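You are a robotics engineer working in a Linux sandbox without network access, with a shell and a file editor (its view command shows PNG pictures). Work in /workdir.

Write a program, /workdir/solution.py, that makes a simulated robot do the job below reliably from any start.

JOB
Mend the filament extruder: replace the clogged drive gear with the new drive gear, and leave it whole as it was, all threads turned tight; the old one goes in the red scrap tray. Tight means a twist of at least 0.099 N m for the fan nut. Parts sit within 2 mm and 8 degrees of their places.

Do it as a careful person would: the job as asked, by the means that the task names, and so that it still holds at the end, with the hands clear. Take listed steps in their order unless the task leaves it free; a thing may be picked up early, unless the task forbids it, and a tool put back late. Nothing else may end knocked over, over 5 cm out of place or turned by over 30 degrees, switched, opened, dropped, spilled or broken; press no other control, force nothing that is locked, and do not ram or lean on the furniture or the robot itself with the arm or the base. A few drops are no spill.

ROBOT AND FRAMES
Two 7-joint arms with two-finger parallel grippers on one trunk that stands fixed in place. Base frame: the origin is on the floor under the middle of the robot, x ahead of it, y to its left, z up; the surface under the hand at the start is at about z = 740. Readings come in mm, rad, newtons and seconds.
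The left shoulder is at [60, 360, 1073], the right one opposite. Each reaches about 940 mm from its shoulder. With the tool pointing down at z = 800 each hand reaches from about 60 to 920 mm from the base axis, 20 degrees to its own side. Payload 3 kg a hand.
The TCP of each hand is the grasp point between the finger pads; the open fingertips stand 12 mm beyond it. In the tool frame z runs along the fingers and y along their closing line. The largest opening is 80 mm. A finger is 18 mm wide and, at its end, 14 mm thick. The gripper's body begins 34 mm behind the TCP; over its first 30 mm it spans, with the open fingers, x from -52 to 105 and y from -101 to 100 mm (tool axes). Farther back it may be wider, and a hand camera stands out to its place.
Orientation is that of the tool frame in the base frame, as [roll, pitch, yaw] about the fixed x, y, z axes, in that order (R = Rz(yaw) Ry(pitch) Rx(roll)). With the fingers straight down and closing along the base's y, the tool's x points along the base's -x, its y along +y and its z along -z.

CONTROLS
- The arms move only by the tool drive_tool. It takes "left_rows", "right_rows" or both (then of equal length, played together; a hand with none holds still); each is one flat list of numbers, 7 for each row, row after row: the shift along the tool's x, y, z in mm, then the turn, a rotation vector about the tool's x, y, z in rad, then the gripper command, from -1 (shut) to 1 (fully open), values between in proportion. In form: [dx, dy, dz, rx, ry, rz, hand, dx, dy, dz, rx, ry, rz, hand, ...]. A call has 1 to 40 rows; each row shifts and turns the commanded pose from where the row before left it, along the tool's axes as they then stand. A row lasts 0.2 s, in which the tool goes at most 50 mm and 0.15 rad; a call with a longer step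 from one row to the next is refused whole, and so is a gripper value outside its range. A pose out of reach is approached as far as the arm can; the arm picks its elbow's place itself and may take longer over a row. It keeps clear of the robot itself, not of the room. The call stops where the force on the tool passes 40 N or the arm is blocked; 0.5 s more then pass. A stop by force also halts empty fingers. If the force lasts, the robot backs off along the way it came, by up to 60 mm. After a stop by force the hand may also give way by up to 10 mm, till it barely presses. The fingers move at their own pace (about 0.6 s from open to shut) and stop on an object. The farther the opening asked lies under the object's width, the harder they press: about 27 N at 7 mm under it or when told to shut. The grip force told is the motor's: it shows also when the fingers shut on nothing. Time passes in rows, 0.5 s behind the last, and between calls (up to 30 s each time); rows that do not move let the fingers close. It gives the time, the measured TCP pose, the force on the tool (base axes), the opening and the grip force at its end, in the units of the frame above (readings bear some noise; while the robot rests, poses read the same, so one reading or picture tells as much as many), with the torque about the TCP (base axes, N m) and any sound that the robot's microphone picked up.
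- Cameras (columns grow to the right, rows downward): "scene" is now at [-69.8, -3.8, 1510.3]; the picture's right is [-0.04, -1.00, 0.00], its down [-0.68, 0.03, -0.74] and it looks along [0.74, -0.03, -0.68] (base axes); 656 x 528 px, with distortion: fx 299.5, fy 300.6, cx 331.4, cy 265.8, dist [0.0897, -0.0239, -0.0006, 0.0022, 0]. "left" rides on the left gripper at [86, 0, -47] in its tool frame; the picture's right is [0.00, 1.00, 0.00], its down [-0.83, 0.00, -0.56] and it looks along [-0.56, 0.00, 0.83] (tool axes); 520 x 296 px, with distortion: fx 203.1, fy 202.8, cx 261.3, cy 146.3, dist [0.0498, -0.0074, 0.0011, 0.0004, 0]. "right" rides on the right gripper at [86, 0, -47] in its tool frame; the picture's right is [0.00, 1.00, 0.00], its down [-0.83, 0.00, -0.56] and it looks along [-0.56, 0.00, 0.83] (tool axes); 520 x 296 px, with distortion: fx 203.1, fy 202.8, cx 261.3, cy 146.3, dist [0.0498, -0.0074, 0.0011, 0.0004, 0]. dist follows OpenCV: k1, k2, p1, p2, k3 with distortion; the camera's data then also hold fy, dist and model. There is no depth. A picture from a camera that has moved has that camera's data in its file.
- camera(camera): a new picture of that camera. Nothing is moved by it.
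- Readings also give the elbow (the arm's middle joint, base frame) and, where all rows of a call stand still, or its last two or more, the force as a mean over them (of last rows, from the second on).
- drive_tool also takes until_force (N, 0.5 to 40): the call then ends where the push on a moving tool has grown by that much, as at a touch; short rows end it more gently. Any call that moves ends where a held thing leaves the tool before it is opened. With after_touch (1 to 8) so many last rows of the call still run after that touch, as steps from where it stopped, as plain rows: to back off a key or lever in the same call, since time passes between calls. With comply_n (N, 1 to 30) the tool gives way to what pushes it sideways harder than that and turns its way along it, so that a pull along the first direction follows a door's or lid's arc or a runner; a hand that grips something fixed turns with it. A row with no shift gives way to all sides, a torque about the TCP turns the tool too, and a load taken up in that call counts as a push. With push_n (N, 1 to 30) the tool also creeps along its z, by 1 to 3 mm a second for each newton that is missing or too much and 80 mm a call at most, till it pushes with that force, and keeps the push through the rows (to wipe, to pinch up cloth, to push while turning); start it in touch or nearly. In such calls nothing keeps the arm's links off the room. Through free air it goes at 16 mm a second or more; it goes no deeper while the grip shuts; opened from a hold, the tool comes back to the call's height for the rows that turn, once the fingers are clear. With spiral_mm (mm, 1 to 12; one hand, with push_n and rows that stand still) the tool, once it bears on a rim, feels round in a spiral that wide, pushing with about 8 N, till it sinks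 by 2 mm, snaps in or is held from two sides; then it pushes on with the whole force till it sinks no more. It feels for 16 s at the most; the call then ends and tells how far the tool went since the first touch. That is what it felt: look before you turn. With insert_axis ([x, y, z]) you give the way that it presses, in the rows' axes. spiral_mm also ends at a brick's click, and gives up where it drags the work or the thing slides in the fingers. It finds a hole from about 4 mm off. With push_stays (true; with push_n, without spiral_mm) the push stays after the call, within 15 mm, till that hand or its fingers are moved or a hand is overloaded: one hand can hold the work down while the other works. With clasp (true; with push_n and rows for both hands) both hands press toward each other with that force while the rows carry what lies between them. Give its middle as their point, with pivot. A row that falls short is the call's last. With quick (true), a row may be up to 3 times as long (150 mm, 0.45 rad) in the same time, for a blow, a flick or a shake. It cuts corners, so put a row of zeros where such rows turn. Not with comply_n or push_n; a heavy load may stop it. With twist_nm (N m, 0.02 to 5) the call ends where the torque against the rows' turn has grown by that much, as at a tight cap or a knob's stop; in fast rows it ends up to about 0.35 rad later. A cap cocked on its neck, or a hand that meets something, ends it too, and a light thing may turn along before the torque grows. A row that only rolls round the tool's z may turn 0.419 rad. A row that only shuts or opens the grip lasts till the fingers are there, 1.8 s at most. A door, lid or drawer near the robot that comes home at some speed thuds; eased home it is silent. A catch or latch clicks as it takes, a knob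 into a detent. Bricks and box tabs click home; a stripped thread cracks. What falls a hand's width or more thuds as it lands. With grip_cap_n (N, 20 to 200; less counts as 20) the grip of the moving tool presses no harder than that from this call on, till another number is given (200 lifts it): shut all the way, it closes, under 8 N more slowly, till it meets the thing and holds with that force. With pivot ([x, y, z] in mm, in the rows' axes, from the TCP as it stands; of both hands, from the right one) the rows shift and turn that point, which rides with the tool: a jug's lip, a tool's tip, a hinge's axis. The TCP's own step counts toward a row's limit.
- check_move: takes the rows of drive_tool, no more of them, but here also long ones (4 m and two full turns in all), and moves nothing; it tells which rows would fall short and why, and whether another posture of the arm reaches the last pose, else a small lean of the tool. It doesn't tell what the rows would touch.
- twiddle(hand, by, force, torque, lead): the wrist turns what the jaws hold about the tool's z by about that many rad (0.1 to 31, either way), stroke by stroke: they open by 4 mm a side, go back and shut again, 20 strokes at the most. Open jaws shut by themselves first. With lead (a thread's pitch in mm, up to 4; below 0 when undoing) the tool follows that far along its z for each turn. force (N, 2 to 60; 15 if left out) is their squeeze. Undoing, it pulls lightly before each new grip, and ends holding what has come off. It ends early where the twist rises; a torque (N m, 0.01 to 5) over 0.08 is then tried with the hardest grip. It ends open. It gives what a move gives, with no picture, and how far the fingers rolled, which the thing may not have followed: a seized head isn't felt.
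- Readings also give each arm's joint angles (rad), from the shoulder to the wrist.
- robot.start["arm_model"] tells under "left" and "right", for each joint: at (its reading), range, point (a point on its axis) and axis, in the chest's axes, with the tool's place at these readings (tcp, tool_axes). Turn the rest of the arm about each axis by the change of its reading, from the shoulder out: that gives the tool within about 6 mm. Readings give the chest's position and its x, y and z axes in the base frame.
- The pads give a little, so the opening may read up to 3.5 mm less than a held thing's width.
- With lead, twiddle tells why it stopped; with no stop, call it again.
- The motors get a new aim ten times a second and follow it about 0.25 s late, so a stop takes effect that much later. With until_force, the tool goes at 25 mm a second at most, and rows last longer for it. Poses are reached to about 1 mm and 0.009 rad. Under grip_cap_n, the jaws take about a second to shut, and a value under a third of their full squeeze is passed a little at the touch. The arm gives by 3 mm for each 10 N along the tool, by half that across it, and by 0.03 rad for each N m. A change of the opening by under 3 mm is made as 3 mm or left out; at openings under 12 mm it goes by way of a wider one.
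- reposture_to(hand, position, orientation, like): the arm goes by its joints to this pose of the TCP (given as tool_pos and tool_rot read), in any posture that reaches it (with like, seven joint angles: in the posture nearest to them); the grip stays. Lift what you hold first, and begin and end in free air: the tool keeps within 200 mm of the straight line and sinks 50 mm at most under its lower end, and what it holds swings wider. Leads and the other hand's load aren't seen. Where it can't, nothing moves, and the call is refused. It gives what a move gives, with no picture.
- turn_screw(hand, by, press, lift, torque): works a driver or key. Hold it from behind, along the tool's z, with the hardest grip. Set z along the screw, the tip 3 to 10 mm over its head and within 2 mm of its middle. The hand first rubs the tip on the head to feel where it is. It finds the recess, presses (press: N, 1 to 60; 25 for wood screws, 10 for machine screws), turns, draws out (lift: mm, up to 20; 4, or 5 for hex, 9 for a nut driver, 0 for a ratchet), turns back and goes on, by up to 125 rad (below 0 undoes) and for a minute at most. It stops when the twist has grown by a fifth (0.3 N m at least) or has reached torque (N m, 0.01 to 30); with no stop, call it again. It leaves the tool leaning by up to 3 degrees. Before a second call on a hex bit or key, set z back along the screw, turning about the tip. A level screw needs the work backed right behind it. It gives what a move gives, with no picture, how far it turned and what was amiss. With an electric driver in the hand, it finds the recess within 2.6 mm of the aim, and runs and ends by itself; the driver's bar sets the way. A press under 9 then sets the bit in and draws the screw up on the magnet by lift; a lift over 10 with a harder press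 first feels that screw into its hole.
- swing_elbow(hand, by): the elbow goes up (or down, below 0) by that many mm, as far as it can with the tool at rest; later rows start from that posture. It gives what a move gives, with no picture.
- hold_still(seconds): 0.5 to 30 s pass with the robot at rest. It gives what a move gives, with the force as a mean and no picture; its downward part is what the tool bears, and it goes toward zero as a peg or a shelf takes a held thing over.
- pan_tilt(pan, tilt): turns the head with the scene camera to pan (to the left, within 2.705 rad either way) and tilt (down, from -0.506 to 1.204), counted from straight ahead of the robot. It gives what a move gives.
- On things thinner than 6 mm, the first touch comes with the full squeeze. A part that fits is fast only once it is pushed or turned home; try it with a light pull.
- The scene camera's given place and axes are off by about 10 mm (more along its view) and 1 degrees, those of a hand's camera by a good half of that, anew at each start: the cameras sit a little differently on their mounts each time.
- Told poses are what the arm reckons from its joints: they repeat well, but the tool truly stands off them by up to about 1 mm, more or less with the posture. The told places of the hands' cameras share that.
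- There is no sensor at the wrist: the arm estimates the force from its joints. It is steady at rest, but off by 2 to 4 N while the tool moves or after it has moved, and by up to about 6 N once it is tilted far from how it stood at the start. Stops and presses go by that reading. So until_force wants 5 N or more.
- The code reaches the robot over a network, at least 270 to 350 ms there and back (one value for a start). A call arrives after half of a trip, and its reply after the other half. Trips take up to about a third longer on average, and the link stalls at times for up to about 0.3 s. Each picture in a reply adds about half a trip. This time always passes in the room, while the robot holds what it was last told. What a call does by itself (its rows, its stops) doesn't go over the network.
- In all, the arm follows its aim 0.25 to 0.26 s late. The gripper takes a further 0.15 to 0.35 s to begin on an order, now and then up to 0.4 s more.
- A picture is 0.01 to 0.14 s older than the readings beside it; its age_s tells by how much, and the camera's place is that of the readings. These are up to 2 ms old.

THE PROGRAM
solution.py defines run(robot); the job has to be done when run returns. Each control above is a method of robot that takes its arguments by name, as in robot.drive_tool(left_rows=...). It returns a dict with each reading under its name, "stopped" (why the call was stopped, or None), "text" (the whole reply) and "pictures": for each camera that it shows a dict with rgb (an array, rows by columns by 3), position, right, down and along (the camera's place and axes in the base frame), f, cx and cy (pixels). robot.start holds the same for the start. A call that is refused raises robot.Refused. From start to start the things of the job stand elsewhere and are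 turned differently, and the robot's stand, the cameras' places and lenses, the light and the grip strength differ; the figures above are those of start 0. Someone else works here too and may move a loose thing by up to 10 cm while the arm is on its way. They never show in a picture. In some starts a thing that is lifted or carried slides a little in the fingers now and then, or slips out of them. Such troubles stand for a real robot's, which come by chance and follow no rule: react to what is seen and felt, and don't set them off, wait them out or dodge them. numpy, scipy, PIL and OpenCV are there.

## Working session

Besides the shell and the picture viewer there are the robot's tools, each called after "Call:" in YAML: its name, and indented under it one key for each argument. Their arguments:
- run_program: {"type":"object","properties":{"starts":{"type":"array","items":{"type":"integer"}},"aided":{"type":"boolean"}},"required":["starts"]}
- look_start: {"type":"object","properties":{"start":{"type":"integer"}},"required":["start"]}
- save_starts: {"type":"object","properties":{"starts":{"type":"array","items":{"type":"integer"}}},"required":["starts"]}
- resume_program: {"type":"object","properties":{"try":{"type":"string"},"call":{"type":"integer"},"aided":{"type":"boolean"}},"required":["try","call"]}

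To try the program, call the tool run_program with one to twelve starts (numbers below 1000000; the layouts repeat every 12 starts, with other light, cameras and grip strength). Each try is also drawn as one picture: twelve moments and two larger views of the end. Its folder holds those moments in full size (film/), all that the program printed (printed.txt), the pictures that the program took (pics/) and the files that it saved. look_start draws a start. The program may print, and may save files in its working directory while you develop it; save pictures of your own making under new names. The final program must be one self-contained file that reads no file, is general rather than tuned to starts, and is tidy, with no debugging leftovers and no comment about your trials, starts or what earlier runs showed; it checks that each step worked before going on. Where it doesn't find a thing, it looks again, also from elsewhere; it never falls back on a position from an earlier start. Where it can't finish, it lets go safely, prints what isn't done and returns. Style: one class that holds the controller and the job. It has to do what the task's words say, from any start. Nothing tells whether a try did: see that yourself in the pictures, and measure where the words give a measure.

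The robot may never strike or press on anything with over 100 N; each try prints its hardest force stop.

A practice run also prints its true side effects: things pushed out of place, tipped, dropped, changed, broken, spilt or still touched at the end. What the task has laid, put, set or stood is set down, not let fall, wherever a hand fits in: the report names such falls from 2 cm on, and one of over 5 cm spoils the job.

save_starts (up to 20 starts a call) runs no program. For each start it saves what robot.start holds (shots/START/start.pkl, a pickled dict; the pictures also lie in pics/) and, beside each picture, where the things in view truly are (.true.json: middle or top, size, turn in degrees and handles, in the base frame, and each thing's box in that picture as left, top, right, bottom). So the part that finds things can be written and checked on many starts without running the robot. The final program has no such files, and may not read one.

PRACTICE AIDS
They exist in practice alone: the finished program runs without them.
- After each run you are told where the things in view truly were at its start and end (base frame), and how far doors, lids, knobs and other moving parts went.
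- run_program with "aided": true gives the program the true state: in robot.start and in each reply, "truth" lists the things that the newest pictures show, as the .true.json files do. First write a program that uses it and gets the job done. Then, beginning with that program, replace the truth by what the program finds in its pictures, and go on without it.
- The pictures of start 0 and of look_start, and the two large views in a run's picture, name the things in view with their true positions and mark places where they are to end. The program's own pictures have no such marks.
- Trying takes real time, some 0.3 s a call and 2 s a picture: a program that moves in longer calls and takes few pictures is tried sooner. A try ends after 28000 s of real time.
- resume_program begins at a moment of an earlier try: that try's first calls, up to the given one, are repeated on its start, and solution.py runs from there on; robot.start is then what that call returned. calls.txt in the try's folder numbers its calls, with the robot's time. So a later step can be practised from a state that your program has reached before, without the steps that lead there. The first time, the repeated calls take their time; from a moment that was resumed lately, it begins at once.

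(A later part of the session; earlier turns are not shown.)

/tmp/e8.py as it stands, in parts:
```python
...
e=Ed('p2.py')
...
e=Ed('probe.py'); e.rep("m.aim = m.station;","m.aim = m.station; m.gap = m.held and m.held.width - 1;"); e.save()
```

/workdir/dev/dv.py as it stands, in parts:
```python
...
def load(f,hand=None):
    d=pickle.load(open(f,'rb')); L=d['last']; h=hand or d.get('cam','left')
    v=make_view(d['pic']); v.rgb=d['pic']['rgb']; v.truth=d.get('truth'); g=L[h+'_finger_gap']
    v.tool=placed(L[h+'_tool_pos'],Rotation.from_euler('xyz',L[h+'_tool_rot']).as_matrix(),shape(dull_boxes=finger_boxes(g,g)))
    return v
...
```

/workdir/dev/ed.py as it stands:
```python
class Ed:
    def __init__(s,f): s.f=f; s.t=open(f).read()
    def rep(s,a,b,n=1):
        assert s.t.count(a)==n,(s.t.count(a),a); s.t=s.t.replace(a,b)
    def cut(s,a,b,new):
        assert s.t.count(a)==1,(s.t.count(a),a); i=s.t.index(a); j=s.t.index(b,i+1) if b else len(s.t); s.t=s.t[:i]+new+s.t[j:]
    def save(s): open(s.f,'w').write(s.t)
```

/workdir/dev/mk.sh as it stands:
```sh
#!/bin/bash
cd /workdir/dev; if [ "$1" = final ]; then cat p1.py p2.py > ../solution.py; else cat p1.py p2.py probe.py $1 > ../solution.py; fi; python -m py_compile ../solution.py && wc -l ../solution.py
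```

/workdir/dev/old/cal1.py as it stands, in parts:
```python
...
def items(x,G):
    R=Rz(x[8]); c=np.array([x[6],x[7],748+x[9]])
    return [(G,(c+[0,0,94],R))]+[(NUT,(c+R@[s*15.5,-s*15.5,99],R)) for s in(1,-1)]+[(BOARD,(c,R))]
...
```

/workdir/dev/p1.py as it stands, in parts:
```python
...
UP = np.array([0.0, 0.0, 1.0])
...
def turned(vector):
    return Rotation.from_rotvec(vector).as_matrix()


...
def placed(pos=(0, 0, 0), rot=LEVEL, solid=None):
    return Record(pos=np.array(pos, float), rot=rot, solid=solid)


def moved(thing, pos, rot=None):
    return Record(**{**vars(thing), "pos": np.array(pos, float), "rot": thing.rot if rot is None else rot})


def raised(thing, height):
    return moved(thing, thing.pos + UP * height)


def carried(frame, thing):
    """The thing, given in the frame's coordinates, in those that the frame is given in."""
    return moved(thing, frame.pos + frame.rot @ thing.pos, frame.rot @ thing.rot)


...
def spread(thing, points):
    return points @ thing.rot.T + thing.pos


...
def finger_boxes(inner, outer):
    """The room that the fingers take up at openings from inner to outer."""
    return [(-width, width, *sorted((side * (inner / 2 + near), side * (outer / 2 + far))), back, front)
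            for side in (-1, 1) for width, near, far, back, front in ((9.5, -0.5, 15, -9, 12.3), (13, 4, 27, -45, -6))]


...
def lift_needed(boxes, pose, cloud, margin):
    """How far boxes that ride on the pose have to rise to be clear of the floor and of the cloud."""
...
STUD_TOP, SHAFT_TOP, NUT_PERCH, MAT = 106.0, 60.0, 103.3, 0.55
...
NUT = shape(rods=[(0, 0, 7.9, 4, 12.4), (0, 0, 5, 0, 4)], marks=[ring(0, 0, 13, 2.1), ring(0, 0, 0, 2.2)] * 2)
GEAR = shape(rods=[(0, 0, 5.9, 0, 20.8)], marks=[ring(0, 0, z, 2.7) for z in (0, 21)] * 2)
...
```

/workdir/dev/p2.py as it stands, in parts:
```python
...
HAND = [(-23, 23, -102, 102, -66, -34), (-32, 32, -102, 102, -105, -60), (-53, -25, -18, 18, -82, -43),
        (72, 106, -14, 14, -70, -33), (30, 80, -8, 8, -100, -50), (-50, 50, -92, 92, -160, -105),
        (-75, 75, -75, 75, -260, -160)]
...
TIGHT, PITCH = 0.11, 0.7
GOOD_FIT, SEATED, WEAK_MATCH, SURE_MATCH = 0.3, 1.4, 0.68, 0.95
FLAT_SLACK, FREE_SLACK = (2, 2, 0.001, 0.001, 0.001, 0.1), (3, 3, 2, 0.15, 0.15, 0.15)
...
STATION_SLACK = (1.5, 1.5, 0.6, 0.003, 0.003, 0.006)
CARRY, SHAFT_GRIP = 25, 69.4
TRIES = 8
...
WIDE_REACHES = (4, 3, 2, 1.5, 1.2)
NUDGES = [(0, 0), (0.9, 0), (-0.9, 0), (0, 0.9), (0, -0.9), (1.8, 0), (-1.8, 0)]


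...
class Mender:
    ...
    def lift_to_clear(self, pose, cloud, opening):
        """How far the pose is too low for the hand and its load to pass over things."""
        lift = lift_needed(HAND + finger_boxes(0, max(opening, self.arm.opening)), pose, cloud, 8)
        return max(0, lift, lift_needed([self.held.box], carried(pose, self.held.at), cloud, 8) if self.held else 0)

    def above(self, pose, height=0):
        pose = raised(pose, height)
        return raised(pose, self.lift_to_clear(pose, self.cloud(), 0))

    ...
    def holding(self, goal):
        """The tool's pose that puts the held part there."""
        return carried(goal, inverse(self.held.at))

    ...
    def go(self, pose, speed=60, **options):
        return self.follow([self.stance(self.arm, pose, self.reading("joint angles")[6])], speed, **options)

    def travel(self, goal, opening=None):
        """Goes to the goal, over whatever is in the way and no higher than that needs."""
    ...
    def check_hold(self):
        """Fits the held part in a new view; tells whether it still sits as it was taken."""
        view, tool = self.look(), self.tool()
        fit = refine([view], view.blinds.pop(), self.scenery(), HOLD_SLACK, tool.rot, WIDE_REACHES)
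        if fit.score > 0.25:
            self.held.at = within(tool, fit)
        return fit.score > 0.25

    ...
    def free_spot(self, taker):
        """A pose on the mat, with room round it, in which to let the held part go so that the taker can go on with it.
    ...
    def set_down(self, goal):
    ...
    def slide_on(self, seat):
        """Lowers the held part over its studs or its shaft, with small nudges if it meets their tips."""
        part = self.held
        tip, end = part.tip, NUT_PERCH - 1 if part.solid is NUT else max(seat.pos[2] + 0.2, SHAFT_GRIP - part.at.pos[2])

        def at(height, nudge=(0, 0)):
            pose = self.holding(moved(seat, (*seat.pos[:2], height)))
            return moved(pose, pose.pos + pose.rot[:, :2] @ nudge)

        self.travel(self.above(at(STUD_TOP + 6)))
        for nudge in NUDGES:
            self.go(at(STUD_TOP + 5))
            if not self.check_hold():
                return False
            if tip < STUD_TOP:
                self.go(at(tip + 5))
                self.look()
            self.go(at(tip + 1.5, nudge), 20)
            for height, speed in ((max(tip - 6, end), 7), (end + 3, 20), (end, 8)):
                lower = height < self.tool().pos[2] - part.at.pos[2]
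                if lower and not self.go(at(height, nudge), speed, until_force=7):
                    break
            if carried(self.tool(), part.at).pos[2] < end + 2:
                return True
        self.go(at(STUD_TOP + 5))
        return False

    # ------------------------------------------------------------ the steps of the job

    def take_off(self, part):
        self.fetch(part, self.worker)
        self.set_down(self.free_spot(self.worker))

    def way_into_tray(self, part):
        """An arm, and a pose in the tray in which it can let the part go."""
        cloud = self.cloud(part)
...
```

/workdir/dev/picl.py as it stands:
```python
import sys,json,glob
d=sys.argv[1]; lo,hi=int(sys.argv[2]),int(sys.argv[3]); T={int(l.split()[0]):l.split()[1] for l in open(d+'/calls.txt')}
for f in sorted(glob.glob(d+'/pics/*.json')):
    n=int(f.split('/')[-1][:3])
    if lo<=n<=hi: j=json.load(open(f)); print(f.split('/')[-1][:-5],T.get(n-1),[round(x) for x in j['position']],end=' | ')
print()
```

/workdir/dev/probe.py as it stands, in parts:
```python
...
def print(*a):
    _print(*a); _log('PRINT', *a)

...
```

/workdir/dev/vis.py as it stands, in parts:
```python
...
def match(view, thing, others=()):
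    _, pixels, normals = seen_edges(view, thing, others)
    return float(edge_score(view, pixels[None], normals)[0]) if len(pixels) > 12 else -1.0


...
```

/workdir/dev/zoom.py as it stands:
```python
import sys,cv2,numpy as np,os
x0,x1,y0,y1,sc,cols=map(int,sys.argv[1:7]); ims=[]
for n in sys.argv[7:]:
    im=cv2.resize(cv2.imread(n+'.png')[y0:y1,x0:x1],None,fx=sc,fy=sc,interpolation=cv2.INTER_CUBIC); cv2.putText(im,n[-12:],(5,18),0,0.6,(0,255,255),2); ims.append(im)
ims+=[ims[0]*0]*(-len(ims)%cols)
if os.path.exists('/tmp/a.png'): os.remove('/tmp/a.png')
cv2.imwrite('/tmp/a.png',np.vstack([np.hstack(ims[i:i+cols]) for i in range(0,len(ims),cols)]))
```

```bash
cd /workdir/runs; for d in 023_start*; do echo "== $d"; grep -E "^CAL" $d/log.txt | cut -c1-100; awk '/STEP put_on/{p=1} p' $d/log.txt | grep -E "STEP|PRINT|    hold|SLID|NOSEAT|NOSIGHT|slide_on.*>>" | cut -c1-200 | sed -e 's/ cpu.*//' ; done 2>&1 | head -150
```

```text
== 023_start106
CAL left [-0.59  5.17  4.98] [ 0.83  2.99 -5.69] [665.06  30.22 748.  ] [ 0.09 -0.29 -0.47] [0.32 0.
STEP put_on new gear call 239 t 456.1
    hold new gear d [-0.    0.06  0.04] score 0.44 n 50 TRUE shift [-0.  -0.4 -0.4] tilt 0
STEP put_on heat sink call 259 t 486.4
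    hold heat sink d [ 0.07  0.07 -0.05] score 0.49 n 153 TRUE shift [ 1.8 -0.8 -0.2] tilt 1
STEP put_on spacer call 277 t 516.6
    hold spacer d [0.   0.   0.43] score 0.36 n 30 TRUE shift [ 1.1 -0.5 -0.4] tilt 0
STEP put_on spacer call 295 t 545.3
    hold spacer d [ 0.   -0.01 -0.4 ] score 0.36 n 31 TRUE shift [ 1.6 -0.1 -1.4] tilt 0
  308 t568 put_on.slide_on.go l [649.5, 45.8, 839.7] F [0.2, -2.3, 1.6] g 11.3 21.9 q7 -0.86 >> stopped in row 7 (left hand): the force on the tool changed by as much as was asked; the commanded pose 
    hold spacer d [ 0.    0.03 -0.13] score 0.36 n 31 TRUE shift [ 0.9 -0.6 -1. ] tilt 0
  312 t574 put_on.slide_on.go l [649.6, 46.9, 866.1] F [-0.3, -1.8, 3.0] g 11.3 21.6 q7 -0.887 >> stopped in row 6 (left hand): the force on the tool changed by as much as was asked; the commanded pos
    hold spacer d [0.   0.03 0.02] score 0.36 n 31 TRUE shift [ 1.5 -0.4 -1.1] tilt 1
STEP put_on fan call 322 t 587.3
    hold fan d [-0.06  0.06  0.04] score 0.56 n 252 TRUE shift [-0.1 -0.4  0.1] tilt 1
STEP put_on fan guard call 340 t 616.6
    hold fan guard d [ 0.05  0.07 -0.24] score 0.65 n 316 TRUE shift [ 0.5 -0.  -1. ] tilt 0
STEP put_on fan nut call 358 t 645.8
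    hold fan nut d [ 0.    0.02 -0.31] score 0.49 n 66 TRUE shift [ 1.1 -0.4 -0.7] tilt 1
  384 t699 put_on.slide_on.travel l [643.6, 207.4, 786.3] F [-2.6, -1.0, 0.7] g 0.0 16.0 q7 -0.892 >> stopped in row 4 (left hand): the held thing left the tool; the commanded pose is now the measured
PRINT fan nut: it slipped out of the fingers
STEP find fan nut call 386 t 702.2
STEP put_on fan nut call 392 t 712.8
    hold fan nut d [-0.    0.04 -0.17] score 0.54 n 56 TRUE shift [ 0.8 -0.5 -0.8] tilt 1
  404 t741 put_on.slide_on.go l [680.3, 14.8, 866.3] F [-0.6, 0.7, 1.8] g 15.2 21.6 q7 1.433 >> stopped in row 5 (left hand): the force on the tool changed by as much as was asked; the commanded pose 
STEP put_on fan nut call 455 t 850.6
    hold fan nut d [0.   0.09 0.04] score 0.55 n 58 TRUE shift [ 2.2  0.3 -0.8] tilt 0
  467 t873 put_on.slide_on.go l [648.3, 44.8, 865.8] F [-1.6, 1.3, 0.1] g 15.1 22.4 q7 1.405 >> stopped in row 5 (left hand): the force on the tool changed by as much as was asked; the commanded pose 
PRINT The extruder is mended.
== 023_start107
CAL left [ 0.28  0.82 -6.86] [-5.22  0.52  6.1 ] [714.93 180.12 748.  ] [ 0.04 -0.31 -2.23] [0.62 0.
STEP put_on new gear call 243 t 459.1
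    hold new gear d [-0.    0.1   0.11] score 0.49 n 51 TRUE shift [ 1.  -0.3 -0.4] tilt 1
STEP put_on heat sink call 263 t 488.5
    hold heat sink d [0.04 0.09 0.05] score 0.59 n 149 TRUE shift [ 0.5  0.1 -0.1] tilt 0
STEP put_on spacer call 281 t 518.6
    hold spacer d [-0.    0.01 -0.28] score 0.50 n 30 TRUE shift [ 0.5  0.3 -0.5] tilt 1
STEP put_on spacer call 299 t 549.7
    hold spacer d [-0.    0.01 -0.46] score 0.47 n 30 TRUE shift [-0.5  0.5 -0.7] tilt 0
STEP put_on fan call 317 t 578.5
    hold fan d [ 0.08  0.06 -0.13] score 0.57 n 252 TRUE shift [ 1.2 -0.9 -0.2] tilt 0
  329 t599 put_on.slide_on.go l [714.8, 182.0, 867.0] F [2.3, 0.3, -1.2] g 39.1 28.5 q7 -1.121 >> stopped in row 6 (left hand): the force on the tool changed by as much as was asked; the commanded pos
    hold fan d [ 0.08  0.03 -0.08] score 0.57 n 252 TRUE shift [ 1.   0.2 -1. ] tilt 0
  333 t604 put_on.slide_on.go l [715.3, 182.6, 866.8] F [1.4, -0.7, -0.2] g 39.1 29.1 q7 -1.127 >> stopped in row 7 (left hand): the force on the tool changed by as much as was asked; the commanded po
    hold fan d [ 0.06  0.04 -0.13] score 0.58 n 252 TRUE shift [ 1.1 -0.1 -0.5] tilt 0
STEP put_on fan guard call 343 t 616.7
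    hold fan guard d [-0.04  0.11 -0.34] score 0.68 n 316 TRUE shift [ 0.4  0.2 -0.5] tilt 1
STEP put_on fan nut call 361 t 646.0
    hold fan nut d [0.01 0.06 1.28] score 0.53 n 56 TRUE shift [ 0.9 -0.3  0.3] tilt 1
  373 t669 put_on.slide_on.go l [729.4, 163.6, 867.3] F [1.4, 0.2, 0.6] g 15.1 29.0 q7 1.562 >> stopped in row 5 (left hand): the force on the tool changed by as much as was asked; the commanded pose 
STEP put_on fan nut call 424 t 779.3
    hold fan nut d [0.01 0.08 0.18] score 0.57 n 56 TRUE shift [ 2.   0.3 -0.3] tilt 0
  436 t802 put_on.slide_on.go l [698.1, 195.1, 866.2] F [1.5, -0.4, 1.2] g 14.8 29.1 q7 1.515 >> stopped in row 5 (left hand): the force on the tool changed by as much as was asked; the commanded pose
PRINT The extruder is mended.
== 023_start108
CAL left [-7.26 -2.51 -3.63] [-7.12  8.51  7.4 ] [764.88 129.41 748.  ] [-0.05 -0.26 -3.15] [0.39 0.
CAL right [0.2  2.96 7.45] [  1.76 -13.78   7.7 ] [765.63 128.88 748.25] [-0.25  0.65 -3.6 ] [0.29 0
STEP put_on new gear call 250 t 510.8
    hold new gear d [-0.    0.04 -0.22] score 0.41 n 52 TRUE shift [ 0.4  0.3 -0.5] tilt 0
STEP put_on heat sink call 271 t 551.2
    hold heat sink d [ 0.01  0.15 -0.43] score 0.51 n 148 TRUE shift [ 1.5  0.2 -0.2] tilt 0
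STEP put_on spacer call 289 t 581.9
    hold spacer d [ 0.    0.01 -0.38] score 0.43 n 30 TRUE shift [ 0.2 -0.4 -0.1] tilt 0
STEP put_on spacer call 307 t 611.5
    hold spacer d [ 0.    0.01 -0.23] score 0.33 n 30 TRUE shift [ 1.9  0.3 -1.1] tilt 0
  319 t632 put_on.slide_on.go l [749.8, 145.3, 866.0] F [1.3, -0.8, 0.9] g 11.0 30.2 q7 -1.15 >> stopped in row 7 (left hand): the force on the tool changed by as much as was asked; the commanded pose
    hold spacer d [ 0.    0.02 -0.07] score 0.33 n 30 TRUE shift [ 1.7 -0.  -1.1] tilt 0
  323 t637 put_on.slide_on.go l [750.2, 147.2, 867.4] F [0.5, 0.7, 1.1] g 11.0 31.5 q7 -1.155 >> stopped in row 6 (left hand): the force on the tool changed by as much as was asked; the commanded pose
    hold spacer d [0.   0.01 0.  ] score 0.32 n 30 TRUE shift [ 1.2  0.5 -0.3] tilt 0
STEP put_on fan call 333 t 651.8
    hold fan d [-0.03  0.14 -0.14] score 0.52 n 252 TRUE shift [ 0.5 -0.1 -0.3] tilt 0
STEP put_on fan guard call 351 t 681.9
    hold fan guard d [ 0.02  0.14 -0.06] score 0.62 n 316 TRUE shift [ 0.5  0.2 -0. ] tilt 1
  363 t701 put_on.slide_on.go l [765.7, 128.3, 866.3] F [0.2, -0.4, 0.1] g 38.8 31.1 q7 -1.141 >> stopped in row 7 (left hand): the force on the tool changed by as much as was asked; the commanded pos
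    hold fan guard d [ 0.02  0.01 -0.03] score 0.63 n 316 TRUE shift [ 1.  -0.  -0.8] tilt 0
STEP put_on fan nut call 373 t 714.2
    hold fan nut d [ 0.    0.16 -0.08] score 0.51 n 58 TRUE shift [ 1.3  0.2 -0.6] tilt 1
STEP put_on fan nut call 437 t 851.1
    hold fan nut d [ 0.01  0.14 -0.04] score 0.54 n 61 TRUE shift [ 0.6  0.2 -0.6] tilt 0
PRINT The extruder is mended.
== 023_start111
CAL left [ 3.11 -0.36 -2.21] [-1.88 -3.86 -1.17] [714.78  29.56 748.  ] [ 0.16 -0.25 -2.88] [0.36 0.
STEP put_on new gear call 243 t 470.7
    hold new gear d [-0.   -0.07 -0.15] score 0.36 n 49 TRUE shift [ 1.3  0.4 -0.8] tilt 0
STEP put_on heat sink call 263 t 502.0
    hold heat sink d [ 0.04  0.   -0.01] score 0.47 n 150 TRUE shift [ 1.4  0.2 -1. ] tilt 1
STEP put_on spacer call 281 t 532.8
    hold spacer d [ 0.   -0.01 -0.47] score 0.32 n 30 TRUE shift [ 1.2  0.3 -0.6] tilt 1
STEP put_on spacer call 299 t 563.8
    hold spacer d [ 0.   -0.01 -0.12] score 0.38 n 30 TRUE shift [ 0.7 -0.4 -0.4] tilt 0
STEP put_on fan call 317 t 594.4
    hold fan d [ 0.04 -0.02 -0.04] score 0.52 n 252 TRUE shift [ 1.2 -0.4 -0.5] tilt 0
STEP put_on fan guard call 335 t 624.6
    hold fan guard d [-0.07  0.09 -0.62] score 0.62 n 316 TRUE shift [-0.7 -0.1 -0.1] tilt 0
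STEP put_on fan nut call 353 t 655.3
  361 t670 put_on.slide_on.travel l [700.6, 157.7, 821.3] F [0.5, -1.4, -0.8] g 0.0 18.3 q7 -0.106 >> stopped in row 10 (left hand): the held thing left the tool; the commanded pose is now the measure
PRINT fan nut: it slipped out of the fingers
STEP find fan nut call 363 t 673.2
STEP put_on fan nut call 369 t 683.6
    hold fan nut d [-0.01  0.06 -0.6 ] score 0.33 n 83 TRUE shift [-1.2 -0.2  0. ] tilt 90
    hold fan nut d [-0.    0.03 -0.3 ] score 0.64 n 52 TRUE shift [ 0.5 -0.1 -0.9] tilt 14
    SLID fan nut d [ 0.   -0.01  0.06] score 0.15 n 58 TRUE shift [-2.1 -0.2  7.9] tilt 5
    SLID fan nut d [0.   0.01 0.31] score 0.12 n 58 TRUE shift [-1.6 -0.5  8.4] tilt 8
PRINT fan nut: it did not go on as it was held
STEP put_on fan nut call 427 t 816.9
    hold fan nut d [0.   0.04 0.08] score 0.52 n 58 TRUE shift [ 1.1  0.2 -0.4] tilt 0
  439 t841 put_on.slide_on.go l [729.5, 12.4, 865.7] F [-1.5, -1.1, 2.3] g 15.0 24.7 q7 1.627 >> stopped in row 6 (left hand): the force on the tool changed by as much as was asked; the commanded pose
STEP put_on fan nut call 490 t 951.0
    hold fan nut d [ 0.    0.05 -0.22] score 0.57 n 58 TRUE shift [ 1.1  0.1 -1.6] tilt 0
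  502 t975 put_on.slide_on.go l [697.9, 43.9, 864.9] F [0.2, -1.0, 0.6] g 15.0 25.0 q7 1.592 >> stopped in row 5 (left hand): the force on the tool changed by as much as was asked; the commanded pose 
PRINT The extruder is mended.
```

```bash
cd /workdir/runs; awk '/STEP put_on fan nut call 369/{p=1} /STEP put_on fan nut call 427/{p=0} p' 023_start111/log.txt | grep -v " look " | cut -c1-190 | tail -34; cat > ../dev/nudge.py <<'E'
import sys,re,collections,numpy as np
D=collections.defaultdict(list)
for d in sys.argv[1:]:
    cur=None; L=open(d+'/log.txt').read().split('\n'); n=0; last=''
    for l in L:
        if l.startswith('STEP'): 
            if cur and n: D[cur].append((n,d[-3:].lstrip('t')))
            m=re.match(r'STEP put_on (.*?) call',l); cur=m and m.group(1); n=0
        m=re.match(r'\s+\d+ t\d+ (\S+)',l)
        if m: last=m.group(1)
        if cur and re.match(r'\s+(hold|SLID)',l) and 'slide_on' in last: n+=1
    if cur and n: D[cur].append((n,d[-3:]))
for k,v in D.items(): print(k,len(v),sorted(collections.Counter(n for n,_ in v).items()),[x for x in v if x[0]>1])
E
python ../dev/nudge.py 019_start* 021_start* 023_start*
```

```text
    hold fan nut d [-0.    0.03 -0.3 ] score 0.64 n 52 TRUE shift [ 0.5 -0.1 -0.9] tilt 14
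  396 t750 fetch.set_down.go l [687.1, 254.2, 772.9] F [0.9, 0.3, 0.1] g 14.8 25.5 q7 0.733 
  397 t752 fetch.set_down.go l [686.5, 255.6, 764.2] F [1.0, -0.5, 0.4] g 14.8 25.4 q7 0.724 
ODDREL fan nut stance [-28.17 225.98  16.19   1.18  -0.84   0.35] joints [-0.2   0.99  0.2   1.46  0.67  1.25  0.72]
  398 t754 let_go.let_go.set_fingers l [686.4, 255.5, 764.4] F [0.9, -0.5, 0.5] g 23.9 0.1 q7 0.724 
  399 t755 fetch.set_down.go l [686.2, 255.0, 794.6] F [-0.2, -0.7, -1.8] g 23.9 0.0 q7 0.745 
  400 t759 likely_places.face.travel l [648.7, 250.7, 883.5] F [1.2, -1.0, -0.5] g 80.0 0.1 q7 0.213 
  402 t762 examine.face.travel l [693.2, 236.5, 803.8] F [1.7, -0.9, 0.9] g 80.0 0.1 q7 -0.628 
  404 t767 examine.face.travel l [697.2, 260.5, 802.5] F [1.3, -1.9, -0.9] g 80.0 0.0 q7 0.719 
    EXAMINE fan nut [-26.62 220.69  -0.  ] call 405 cpu 6 span 11.925163229078308 slant -0.688 0.016 0.0 worth 1.25
    recog fan nut pos [-29.36 221.94  -0.  ] axis [ 0. -0.  1.] yaw 0.00 score 0.61 n 150 tint 0.96 TRUE d [-0.2  0.2 -0.4] yaw 125.0 tilt 0 z [748.0, 761.0]
      other fan nut pos [-80.29 220.41   0.01] axis [-0.  0.  1.] yaw 0.00 score 0.50 n 74 tint 0.89 TRUE d [-0.2  0.5 -0.3] yaw 98.0 tilt 0 z [748.0, 761.0]
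      other fan nut pos [-24.11 223.94   3.43] axis [-0.66 -0.3   0.69] yaw -1.21 score 0.42 n 155 tint 0.99 TRUE d [-1.3  0.  -1.9] yaw 125.0 tilt 0 z [748.0, 761.0]
  406 t778 pick.approach.travel l [685.9, 251.6, 792.0] F [1.6, 0.6, -0.5] g 25.1 0.0 q7 -1.175 
    sight fan nut pos [-29.53 222.36  -0.  ] axis [0. 0. 1.] yaw 0.00 score 0.57 n 81 tint 0.98 TRUE d [0.  0.7 0.2] yaw 125.0 tilt 0 z [748.0, 761.0]
  408 t780 pick.approach.go l [684.4, 251.6, 776.4] F [0.1, 0.0, -0.2] g 25.1 0.0 q7 -1.166 
  409 t782 pick.approach.go l [684.9, 250.7, 761.9] F [-0.5, -0.4, -0.1] g 25.1 0.0 q7 -1.166 
    sight fan nut pos [-29.34 221.72  -0.  ] axis [-0.  0.  1.] yaw 0.00 score 0.47 n 85 tint 0.99 TRUE d [ 0.   1.4 -0.1] yaw 125.0 tilt 0 z [748.0, 761.0]
  411 t784 pick.grasp.set_fingers l [684.8, 250.9, 761.8] F [-0.6, -0.4, -0.2] g 15.0 24.8 q7 -1.166 
  412 t786 pick.pick.go l [684.8, 251.3, 786.2] F [-0.9, -1.2, -0.9] g 14.8 24.8 q7 -1.178 
  413 t792 put_on.slide_on.travel l [729.1, 12.5, 875.4] F [2.3, -0.8, 0.0] g 14.8 24.9 q7 1.606 
  414 t793 put_on.slide_on.go l [728.9, 13.0, 873.6] F [2.3, -2.2, 2.3] g 14.8 24.6 q7 1.606 
    SLID fan nut d [ 0.   -0.01  0.06] score 0.15 n 58 TRUE shift [-2.1 -0.2  7.9] tilt 5
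  416 t800 put_on.set_down.travel l [685.5, 249.8, 786.1] F [0.5, -0.8, -0.9] g 14.8 25.1 q7 -1.168 
    SLID fan nut d [0.   0.01 0.31] score 0.12 n 58 TRUE shift [-1.6 -0.5  8.4] tilt 8
  418 t802 put_on.set_down.go l [684.3, 249.8, 770.5] F [1.3, 0.7, 2.2] g 14.8 25.7 q7 -1.168 
  419 t803 put_on.set_down.go l [684.2, 249.7, 770.2] F [1.0, 0.5, 0.5] g 14.8 25.5 q7 -1.168 >> stopped in row 3 (left hand): the force on the tool changed by as much as was asked; the comm
  420 t804 let_go.let_go.set_fingers l [684.3, 249.8, 770.2] F [1.2, 0.5, 0.6] g 24.9 0.1 q7 -1.168 
  421 t806 put_on.set_down.go l [683.9, 250.2, 800.4] F [1.4, 0.3, -0.4] g 24.9 0.1 q7 -1.182 
    sight fan nut pos [-30.19 219.1    0.  ] axis [ 0. -0.  1.] yaw 0.00 score 0.59 n 81 tint 0.97 TRUE d [-0.1  0.5 -0.1] yaw 121.0 tilt 0 z [748.0, 761.0]
PRINT fan nut: it did not go on as it was held
  423 t808 mend.take_stock.go l [684.0, 249.8, 810.0] F [1.4, -1.1, -0.4] g 24.9 0.0 q7 -1.187 
  424 t812 take_stock.face.travel l [632.4, 169.9, 950.7] F [1.4, 0.6, -1.0] g 80.0 0.0 q7 0.363 
  426 t817 take_stock.face.travel l [632.0, -90.0, 949.2] F [0.8, -0.2, 0.7] g 80.0 0.1 q7 0.75 
new gear 25 [(1, 23), (2, 1), (6, 1)] [(6, '34'), (2, '38')]
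heat sink 21 [(1, 21)] []
spacer 44 [(1, 36), (2, 3), (3, 5)] [(3, '38'), (2, '43'), (2, '45'), (2, '46'), (3, '51'), (3, '54'), (3, '106'), (3, '108')]
fan 21 [(1, 13), (3, 8)] [(3, '32'), (3, '36'), (3, '41'), (3, '42'), (3, '45'), (3, '46'), (3, '47'), (3, '107')]
fan guard 20 [(1, 19), (2, 1)] [(2, '108')]
fan nut 39 [(1, 38), (2, 1)] [(2, '47')]
```

```bash
cd /workdir/dev; cat > bias.py <<'E'
import sys,re,pickle,collections,numpy as np
from p1 import *
def loads(p):
    f=open(p,'rb')
    try:
        while True: yield pickle.load(f)
    except EOFError: pass
H={'new gear':21,'heat sink':11,'spacer':10,'fan':10,'fan guard':5,'fan nut':13}
N={'fan nut': 'nut', 'fan guard': 'guard', 'fan': 'cooling', 'spacer': 'spacer', 'heat sink': 'sink','new gear': 'new'}
rows=[];off=[]
for d in sys.argv[1:]:
    S=dict(loads(d+'/states.pkl')); ev=[]; last='';look=None;first=False
    for l in open(d+'/log.txt'):
        if l.startswith('STEP'): first=True
        m=re.match(r'\s+\d+ t\d+ (\S+)',l)
        if m: last=m.group(1)
        m=re.match(r'\s+(\d+) look \[(.*?)\] \[(.*?)\]',l)
        if m: look=(int(m.group(1)),np.array(m.group(2).split(),float),np.array(m.group(3).split(),float)/1e3)
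        m=re.match(r'\s+hold (.*?) d \[(.*?)\]',l)
        if m and 'slide_on' in last:
            if first: ev.append([look,m.group(1),np.array(m.group(2).split(),float),1])
            else: ev[-1][3]+=1
            first=False
    want={e[0][0]:e for e in ev}; rd=None
    for n,(name,kw,r) in enumerate(loads(d+'/replies.pkl')):
        if 'left_tool_pos' in r and name!='camera': rd=r
        if name=='camera':
            T={t['name']:np.array(t['centre']) for t in r['truth'] if 'centre' in t}
            if 'extruder motor' in T and 'new drive gear' in T and abs(T['new drive gear'][2]-798.4)<.7 and norm((T['new drive gear']-T['extruder motor'])[:2])<30: off.append(T['new drive gear']-T['extruder motor'])
        if n in want and 'extruder motor' in T:
            look,nm,dd,tries=want[n]; s=S[n]; fr=carried(placed(s['station'].pos,s['station'].rot),placed(look[1],turned(look[2])))
            tool=placed(rd['left_tool_pos'],Rotation.from_euler('xyz',rd['left_tool_rot']).as_matrix()); at=s['parts'][s['held'][0]]['at']
            bel=spread(tool,spread(placed(at.pos+dd,at.rot),UP*H[nm]/2)); tr=min((np.array(t['centre']) for t in r['truth'] if N[nm] in t['name'] and 'centre' in t),key=lambda c:norm(c-bel))
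            rows.append((nm,tries,tr-bel,T['extruder motor']-fr.pos,tool.rot,d[-3:]))
o=np.mean(off,0); print('motor offset',o,len(off)); D=collections.defaultdict(list)
for nm,tries,p,s,R,d in rows: D[nm].append((*((p-(s+o))@R)[:2],*(p@R),tries))
np.set_printoptions(precision=2,suppress=True)
for k,v in D.items():
    v=np.array(v); print(k,len(v),'err xy',np.median(v[:,:2],0),v[:,:2].mean(0),'sd',v[:,:2].std(0),'inhand',v[:,2:5].mean(0),'| failed:',[(round(a,1),round(b,1),int(t)) for a,b,t in v[v[:,5]>1][:,[0,1,5]].tolist()])
E
python bias.py ../runs/019_start3[2468] ../runs/019_start4[012] ../runs/021_start* ../runs/023_start*
```

```text
motor offset [25.22576079 11.         -2.84359519] 1413
new gear 22 err xy [ 0.31 -0.31] [ 0.27 -0.29] sd [0.7  0.46] inhand [ 0.18 -0.15  0.07] | failed: [(-1.8, -0.3, 6), (-1.1, -0.7, 2)]
heat sink 21 err xy [ 0.42 -0.11] [ 0.44 -0.11] sd [0.67 0.45] inhand [0.58 0.03 0.  ] | failed: []
spacer 43 err xy [ 0.36 -0.09] [ 0.35 -0.09] sd [0.72 0.42] inhand [ 0.5   0.09 -0.23] | failed: [(1.5, -0.1, 3), (-0.7, 0.3, 2), (-0.8, -0.1, 2), (0.4, 0.1, 2), (0.4, 0.8, 3), (1.5, -0.8, 3), (2.0, -0.0, 3), (0.9, 0.4, 3)]
fan 21 err xy [ 0.84 -0.25] [ 0.86 -0.2 ] sd [0.79 0.42] inhand [ 0.95 -0.12 -0.44] | failed: [(1.7, -0.5, 3), (1.1, 0.2, 3), (1.7, 0.1, 3), (0.7, 0.6, 3), (1.3, -0.6, 3), (1.7, 0.1, 3), (0.8, -0.4, 3), (1.5, 0.1, 3)]
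fan guard 20 err xy [ 0.06 -0.24] [ 0.01 -0.17] sd [0.4  0.43] inhand [ 0.19 -0.06  0.03] | failed: [(-0.2, -0.3, 2)]
fan nut 38 err xy [ 1.07 -0.08] [0.98 0.  ] sd [0.72 0.42] inhand [ 0.9  -0.12 -0.4 ] | failed: [(1.1, 0.2, 2)]
```

```bash
cd /workdir/runs; python ../dev/picl.py 022_start107 315 380; cd 022_start107/pics; python /workdir/dev/zoom.py 180 340 90 250 2 5 $(ls *_left.png | sed 's/.png//' | awk -F_ '$1>=317' | head -10)
```

```text
317_left 574.1 [654, 241, 930] | 319_left 578.3 [654, 241, 884] | 327_left 591.9 [700, 239, 921] | 330_left 596.2 [548, 321, 997] | 333_left 599.8 [546, 61, 997] | 335_left 603.3 [655, 240, 904] | 338_left 608.5 [654, 241, 866] | 343_left 617.2 [655, 241, 936] | 345_left 620.7 [654, 242, 892] | 354_left 635.8 [699, 240, 922] | 356_left 637.2 [694, 376, 839] | 359_left 643.1 [694, 376, 808] | 364_left 650.0 [716, 266, 919] | 372_left 664.9 [715, 242, 922] | 375_left 667.8 [736, 426, 839] | 378_left 671.5 [735, 427, 808] | 
```

View /tmp/a.png

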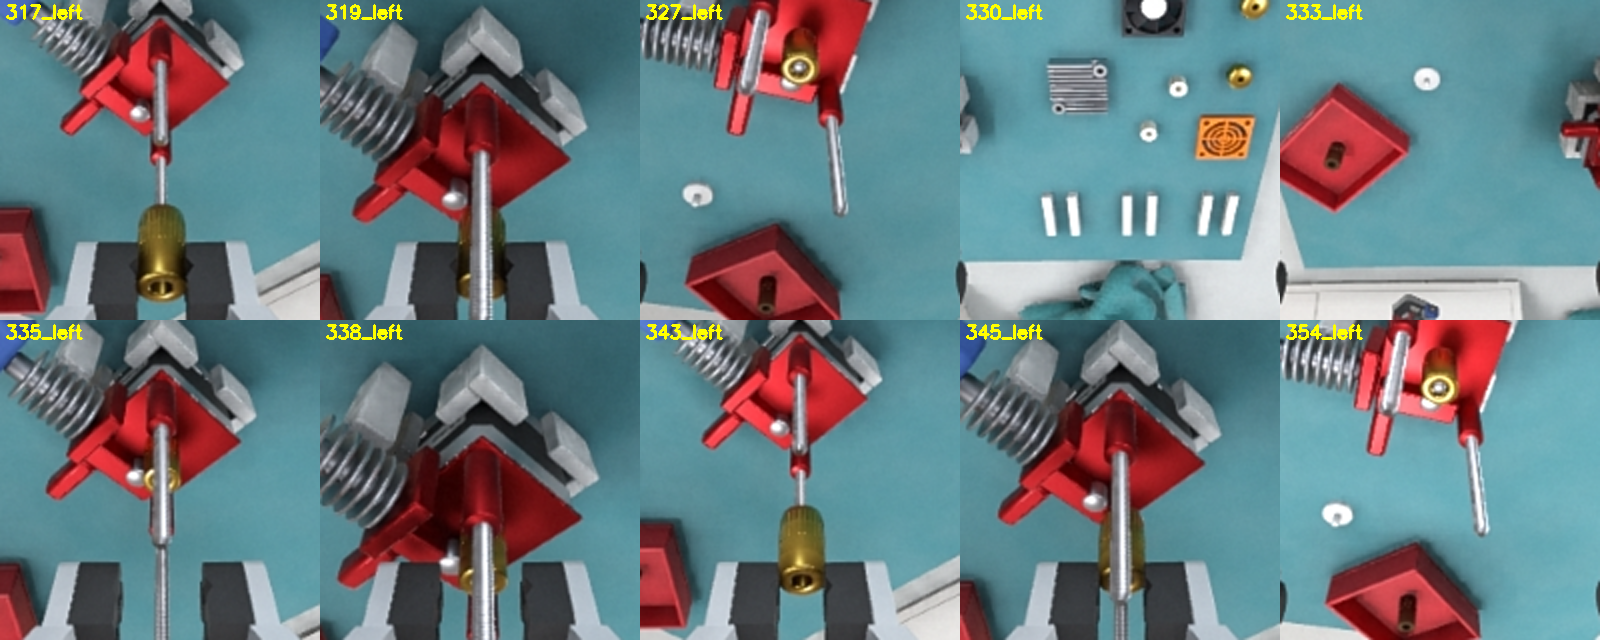

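```bash
cd /workdir/runs; for d in 021_start* 023_start*; do grep -E "    seat " $d/log.txt; done | python3 -c "
import sys,re,collections
D=collections.defaultdict(list); Z={'new gear':40,'clogged gear':40,'heat sink':63,'spacer':74,'fan':84,'fan guard':94,'fan nut':99}
for l in sys.stdin:
    k=re.match(r'\s+seat (.*?) pos \[(.*?)\]',l); D[k.group(1)].append(round(float(k.group(2).split()[2])-Z[k.group(1)],1))
for k,v in sorted(D.items()): print(k,sorted(v))"; cd 022_start108/pics; python /workdir/dev/zoom.py 100 420 30 280 1 5 $(ls *.png | sed 's/.png//' | awk -F_ '$1>=253' | head -20)
```

```text
clogged gear [0.4]
fan [-0.9, -0.7, -0.6, -0.5, -0.5, -0.5, -0.4, -0.4, -0.3, -0.3, -0.3, -0.2, -0.1, 0.0, 0.0]
fan guard [-0.4, -0.3, -0.3, -0.2, -0.2, -0.2, -0.2, -0.2, -0.2, -0.1, 0.0, -0.0, 0.1, 0.2, 0.3]
fan nut [-0.7, -0.7, -0.6, -0.6, -0.5, -0.5, -0.4, -0.4, -0.4, -0.4, -0.3, -0.3, -0.3, -0.2, -0.2, -0.2, 0.0, -0.0, 0.1, 0.1, 0.1, 0.2, 0.2, 0.2, 0.2, 0.2, 0.2, 0.3, 0.3, 0.5, 4.0, 4.0]
heat sink [-0.6, -0.4, -0.3, -0.3, -0.1, -0.1, -0.1, -0.1, -0.1, 0.0, -0.0, 0.1, 0.2, 0.3, 0.3]
new gear [-1.0, 0.2, 0.2, 0.2, 0.4, 0.5, 0.5, 0.5, 0.6, 0.6, 0.6, 0.9, 1.2, 1.2, 1.2]
spacer [-0.9, -0.9, -0.8, -0.7, -0.7, -0.7, -0.7, -0.7, -0.6, -0.6, -0.5, -0.5, -0.4, -0.4, -0.3, -0.3, -0.3, -0.3, -0.3, -0.2, -0.1, -0.1, 0.0, 0.4, 0.5, 0.7, 0.7, 1.1, 1.1, 1.1]
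```

View /tmp/a.png

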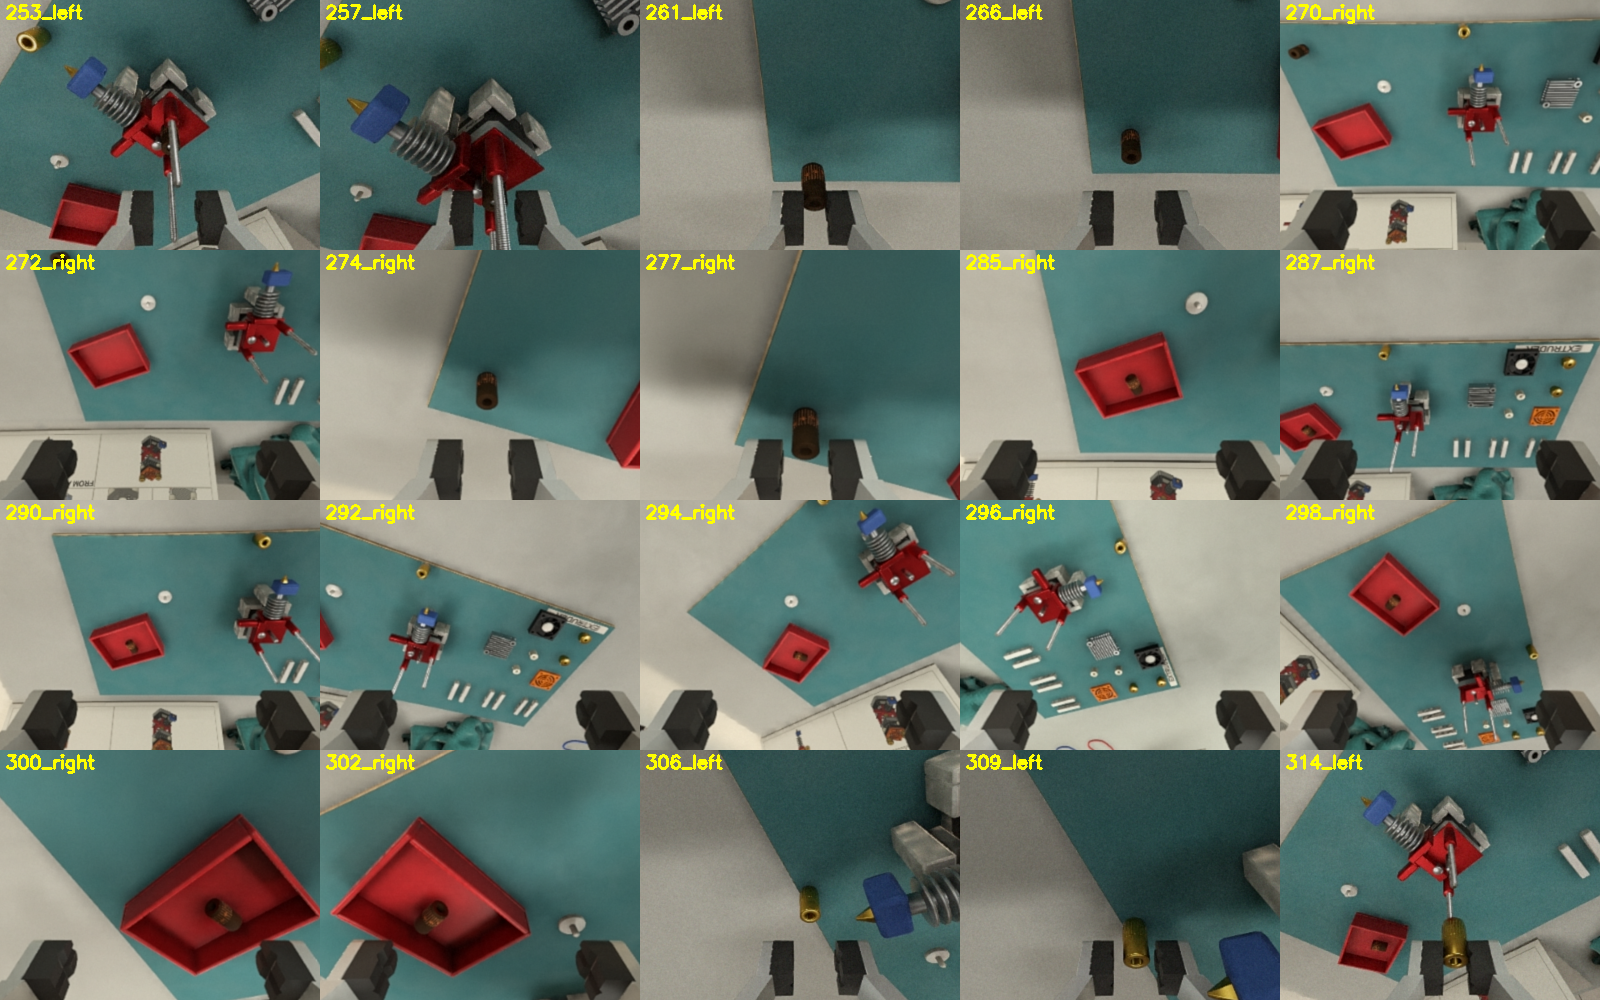

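```bash
cd /workdir/runs; grep -E "seat fan nut pos \[[^]]* 10[23]\." 021_start*/log.txt 023_start*/log.txt | cut -c1-200; for f in $(grep -lE "seat fan nut pos \[[^]]* 10[23]\." 021_start*/log.txt 023_start*/log.txt); do grep -E "STEP|PRINT|INJECT|seat fan nut" $f | grep -B4 -A3 -E "seat fan nut pos \[[^]]* 10[23]\." | cut -c1-140; done; grep -h -E "twiddle|screw_down " 023_start108/log.txt 023_start111/log.txt | grep ">>" | cut -c1-420
```

```text
021_start47/log.txt:    seat fan nut pos [-15.45  15.47 102.97] axis [0. 0. 1.] yaw 0.00 score 0.57 n 74 tint 0.92 TRUE d [-0.1 -0.3 -0.2] yaw -31.0 tilt 0 z [851.0, 864.0]
021_start48/log.txt:    seat fan nut pos [-15.22  15.43 103.04] axis [ 0. -0.  1.] yaw -0.00 score 0.55 n 75 tint 0.96 TRUE d [-0.2  0.1 -0. ] yaw 30.0 tilt 0 z [851.0, 864.0]
STEP put_on fan nut call 428 t 838.0 cpu 69
INJECT fan nut at [-14.24  14.03 128.58] lean 0.00
PRINT fan nut: it slipped out of the fingers
STEP find fan nut call 440 t 863.7 cpu 70
    seat fan nut pos [-15.45  15.47 102.97] axis [0. 0. 1.] yaw 0.00 score 0.57 n 74 tint 0.92 TRUE d [-0.1 -0.3 -0.2] yaw -31.0 tilt 0 z [8
STEP tighten fan nut call 442 t 865.9 cpu 70
    seat fan nut pos [-15.34  15.48  99.1 ] axis [0. 0. 1.] yaw -0.00 score 0.49 n 75 tint 0.97 TRUE d [ 0.1 -0.5 -0.4] yaw -45.0 tilt 0 z [
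PRINT The extruder is mended.
STEP put_on fan nut call 540 t 1188.1 cpu 221
INJECT fan nut at [-15.63  13.08 129.45] lean 0.00
PRINT fan nut: it slipped out of the fingers
STEP find fan nut call 570 t 1254.7 cpu 231
    seat fan nut pos [-15.22  15.43 103.04] axis [ 0. -0.  1.] yaw -0.00 score 0.55 n 75 tint 0.96 TRUE d [-0.2  0.1 -0. ] yaw 30.0 tilt 0 z
STEP tighten fan nut call 572 t 1256.4 cpu 232
    seat fan nut pos [-15.46  15.49  98.35] axis [-0. -0.  1.] yaw -0.00 score 0.38 n 75 tint 0.99 TRUE d [0.2 0.5 0.4] yaw 12.0 tilt 0 z [8
PRINT The extruder is mended.
  428 t840 mend.put_on.screw_down l [780.3, 113.8, 862.2] F [1.9, 0.5, -0.4] g 25.1 0.1 q7 1.449 >> fingers rolled: 0.035 | strokes: 2 | stopped: the twist at the wrist rose to the torque asked for
  492 t977 mend.put_on.screw_down l [749.4, 145.4, 863.7] F [1.1, 0.4, 1.4] g 23.9 0.0 q7 1.335 >> fingers rolled: 0.035 | strokes: 2 | stopped: the twist at the wrist rose to the torque asked for
  481 t940 mend.put_on.screw_down l [729.7, 14.6, 862.7] F [0.6, -1.3, -0.1] g 25.1 0.1 q7 1.375 >> fingers rolled: 0.035 | strokes: 2 | stopped: the twist at the wrist rose to the torque asked for
  544 t1075 mend.put_on.screw_down l [698.1, 45.5, 862.9] F [0.3, -1.0, 0.4] g 25.1 0.1 q7 1.361 >> fingers rolled: 0.035 | strokes: 2 | stopped: the twist at the wrist rose to the torque asked for
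```

```bash
cd /workdir/dev; python - <<'E'
from ed import Ed
e=Ed('p2.py')
R=e.rep
R('GOOD_FIT, SEATED, WEAK_MATCH, SURE_MATCH = 0.3, 1.4,','GOOD_FIT, SEATED, WEAK_MATCH, SURE_MATCH = 0.3, 1.8,')
R('CARRY, SHAFT_GRIP = 25, 69.4','MARGIN, SLIDE_ROOM, CARRY, SHAFT_GRIP = 8, 5, 25, 69.4')
R('''NUDGES = [(0, 0), (0.9, 0), (-0.9, 0), (0, 0.9), (0, -0.9), (1.8, 0), (-1.8, 0)]
''','''# The fingers centre a part along the tool's y; along x, the camera's line of sight, its place is less sure.
NUDGES = [(0, 0), (-0.9, 0), (0.9, 0), (-1.8, 0), (1.8, 0), (0, 0.9), (0, -0.9)]
STACK_AIM = np.array([-0.4, 0.0])
''')
R('''        lift = lift_needed(HAND + finger_boxes(0, max(opening, self.arm.opening)), pose, cloud, 8)
        return max(0, lift, lift_needed([self.held.box], carried(pose, self.held.at), cloud, 8) if self.held else 0)
''','''        lift = lift_needed(HAND + finger_boxes(0, max(opening, self.arm.opening)), pose, cloud, MARGIN)
        if self.held:
            lift = max(lift, lift_needed([self.held.box], carried(pose, self.held.at), cloud, MARGIN) + SLIDE_ROOM)
        return max(0, lift)
''')
e.cut('''        part = self.held
        tip, end = part.tip''','''    # ------------------------------------------------------------ the steps''','''        part, hover = self.held, STUD_TOP + MARGIN + SLIDE_ROOM
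        end = NUT_PERCH - 1 if part.solid is NUT else max(seat.pos[2] + 0.2, SHAFT_GRIP - part.at.pos[2])

        def at(height, nudge=(0, 0)):
            pose = self.holding(moved(seat, (*seat.pos[:2], height)))
            return moved(pose, pose.pos + pose.rot[:, :2] @ (STACK_AIM * (part.solid is not GEAR) + nudge))

        self.travel(self.above(at(hover)))
        for nudge in NUDGES:
            if not self.check_hold():
                return False
            self.go(at(part.tip + 5))
            self.look()
            self.go(at(part.tip + 1.5, nudge), 20)
            for height, speed in ((max(part.tip - 6, end), 7), (end + 3, 20), (end, 8)):
                lower = height < self.tool().pos[2] - part.at.pos[2]
                if lower and not self.go(at(height, nudge), speed, until_force=7):
                    break
            if carried(self.tool(), part.at).pos[2] < end + 2:
                return True
            self.go(at(hover))
        return False

''')
R('''            self.set_down(self.free_spot(self.worker))
            raise RuntimeError("it did not go on as it was held")
''','''            print(f"{part.name}: it did not go on as it was held")
            return self.set_down(self.free_spot(self.worker))
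''')
e.save()
E
./mk.sh; timeout 500 python mock.py 5 2>&1 | tail -3 | cut -c1-500; grep -n "def set_down" -A18 p2.py
```

```text
1438 ../solution.py
   MOCK HIT [ -23.   23. -102.  102.  -66.  -36.] [[-14.05  15.89 106.  ]] [ 0.1 -0.2 69.3] 853.3
The extruder is mended.
t 829 hits 6 [('fan nut', [-15.3, 16.0, 99.0], np.float64(1.0)), ('fan nut', [15.6, -15.0, 99.0], np.float64(1.0)), ('fan guard', [0.0, -0.3, 94.2], np.float64(1.0)), ('cooling fan', [-0.0, -0.3, 84.3], np.float64(1.0)), ('spacer', [-15.5, 15.2, 74.2], np.float64(1.0)), ('spacer', [15.5, -15.9, 74.2], np.float64(1.0)), ('heat sink', [-0.1, -0.3, 63.3], np.float64(1.0)), ('clogged', [70.1, -180.0, 4.0], np.float64(1.0)), ('new gear', [-0.1, -0.1, 40.0], np.float64(1.0))] in tray [ 0.1 -0.   4. ]
636:    def set_down(self, goal):
637-        part, grip = self.held, self.grip
638-        self.travel(self.holding(raised(goal, CARRY)))
639-        self.check_hold()
640-        self.require_order()
641-        pose = self.holding(raised(goal, 0.2))
642-        spare = -lift_needed(HAND + finger_boxes(grip.width, grip.opening), pose, self.cloud(), 0)
643-        self.go(raised(pose, 8))
644-        self.go(raised(pose, max(0, 0.3 - spare)), 15, until_force=8)
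645-        self.let_go()
646-        self.go(self.above(self.tool(), 30))
647-        if grip is part.grip:
648-            part.at = resting(part, goal.pos, yawed(turn_of(goal.rot)[2]))
649-            self.confirm(part, 4)
650-        else:
651-            self.forget(part, goal.pos)
652-            self.find(part)
653-
654-    def way_to_take(self, part, arm):
```

```bash
cd /workdir/dev; python - <<'E'
from ed import Ed
e=Ed('p2.py')
e.rep("        self.go(raised(pose, 8))\n","        self.go(raised(pose, MARGIN + SLIDE_ROOM))\n")
e.save()
E
./mk.sh inj.py; cp p1.py old/p1_024.py; cp p2.py old/p2_024.py
```

```text
1462 ../solution.py
```

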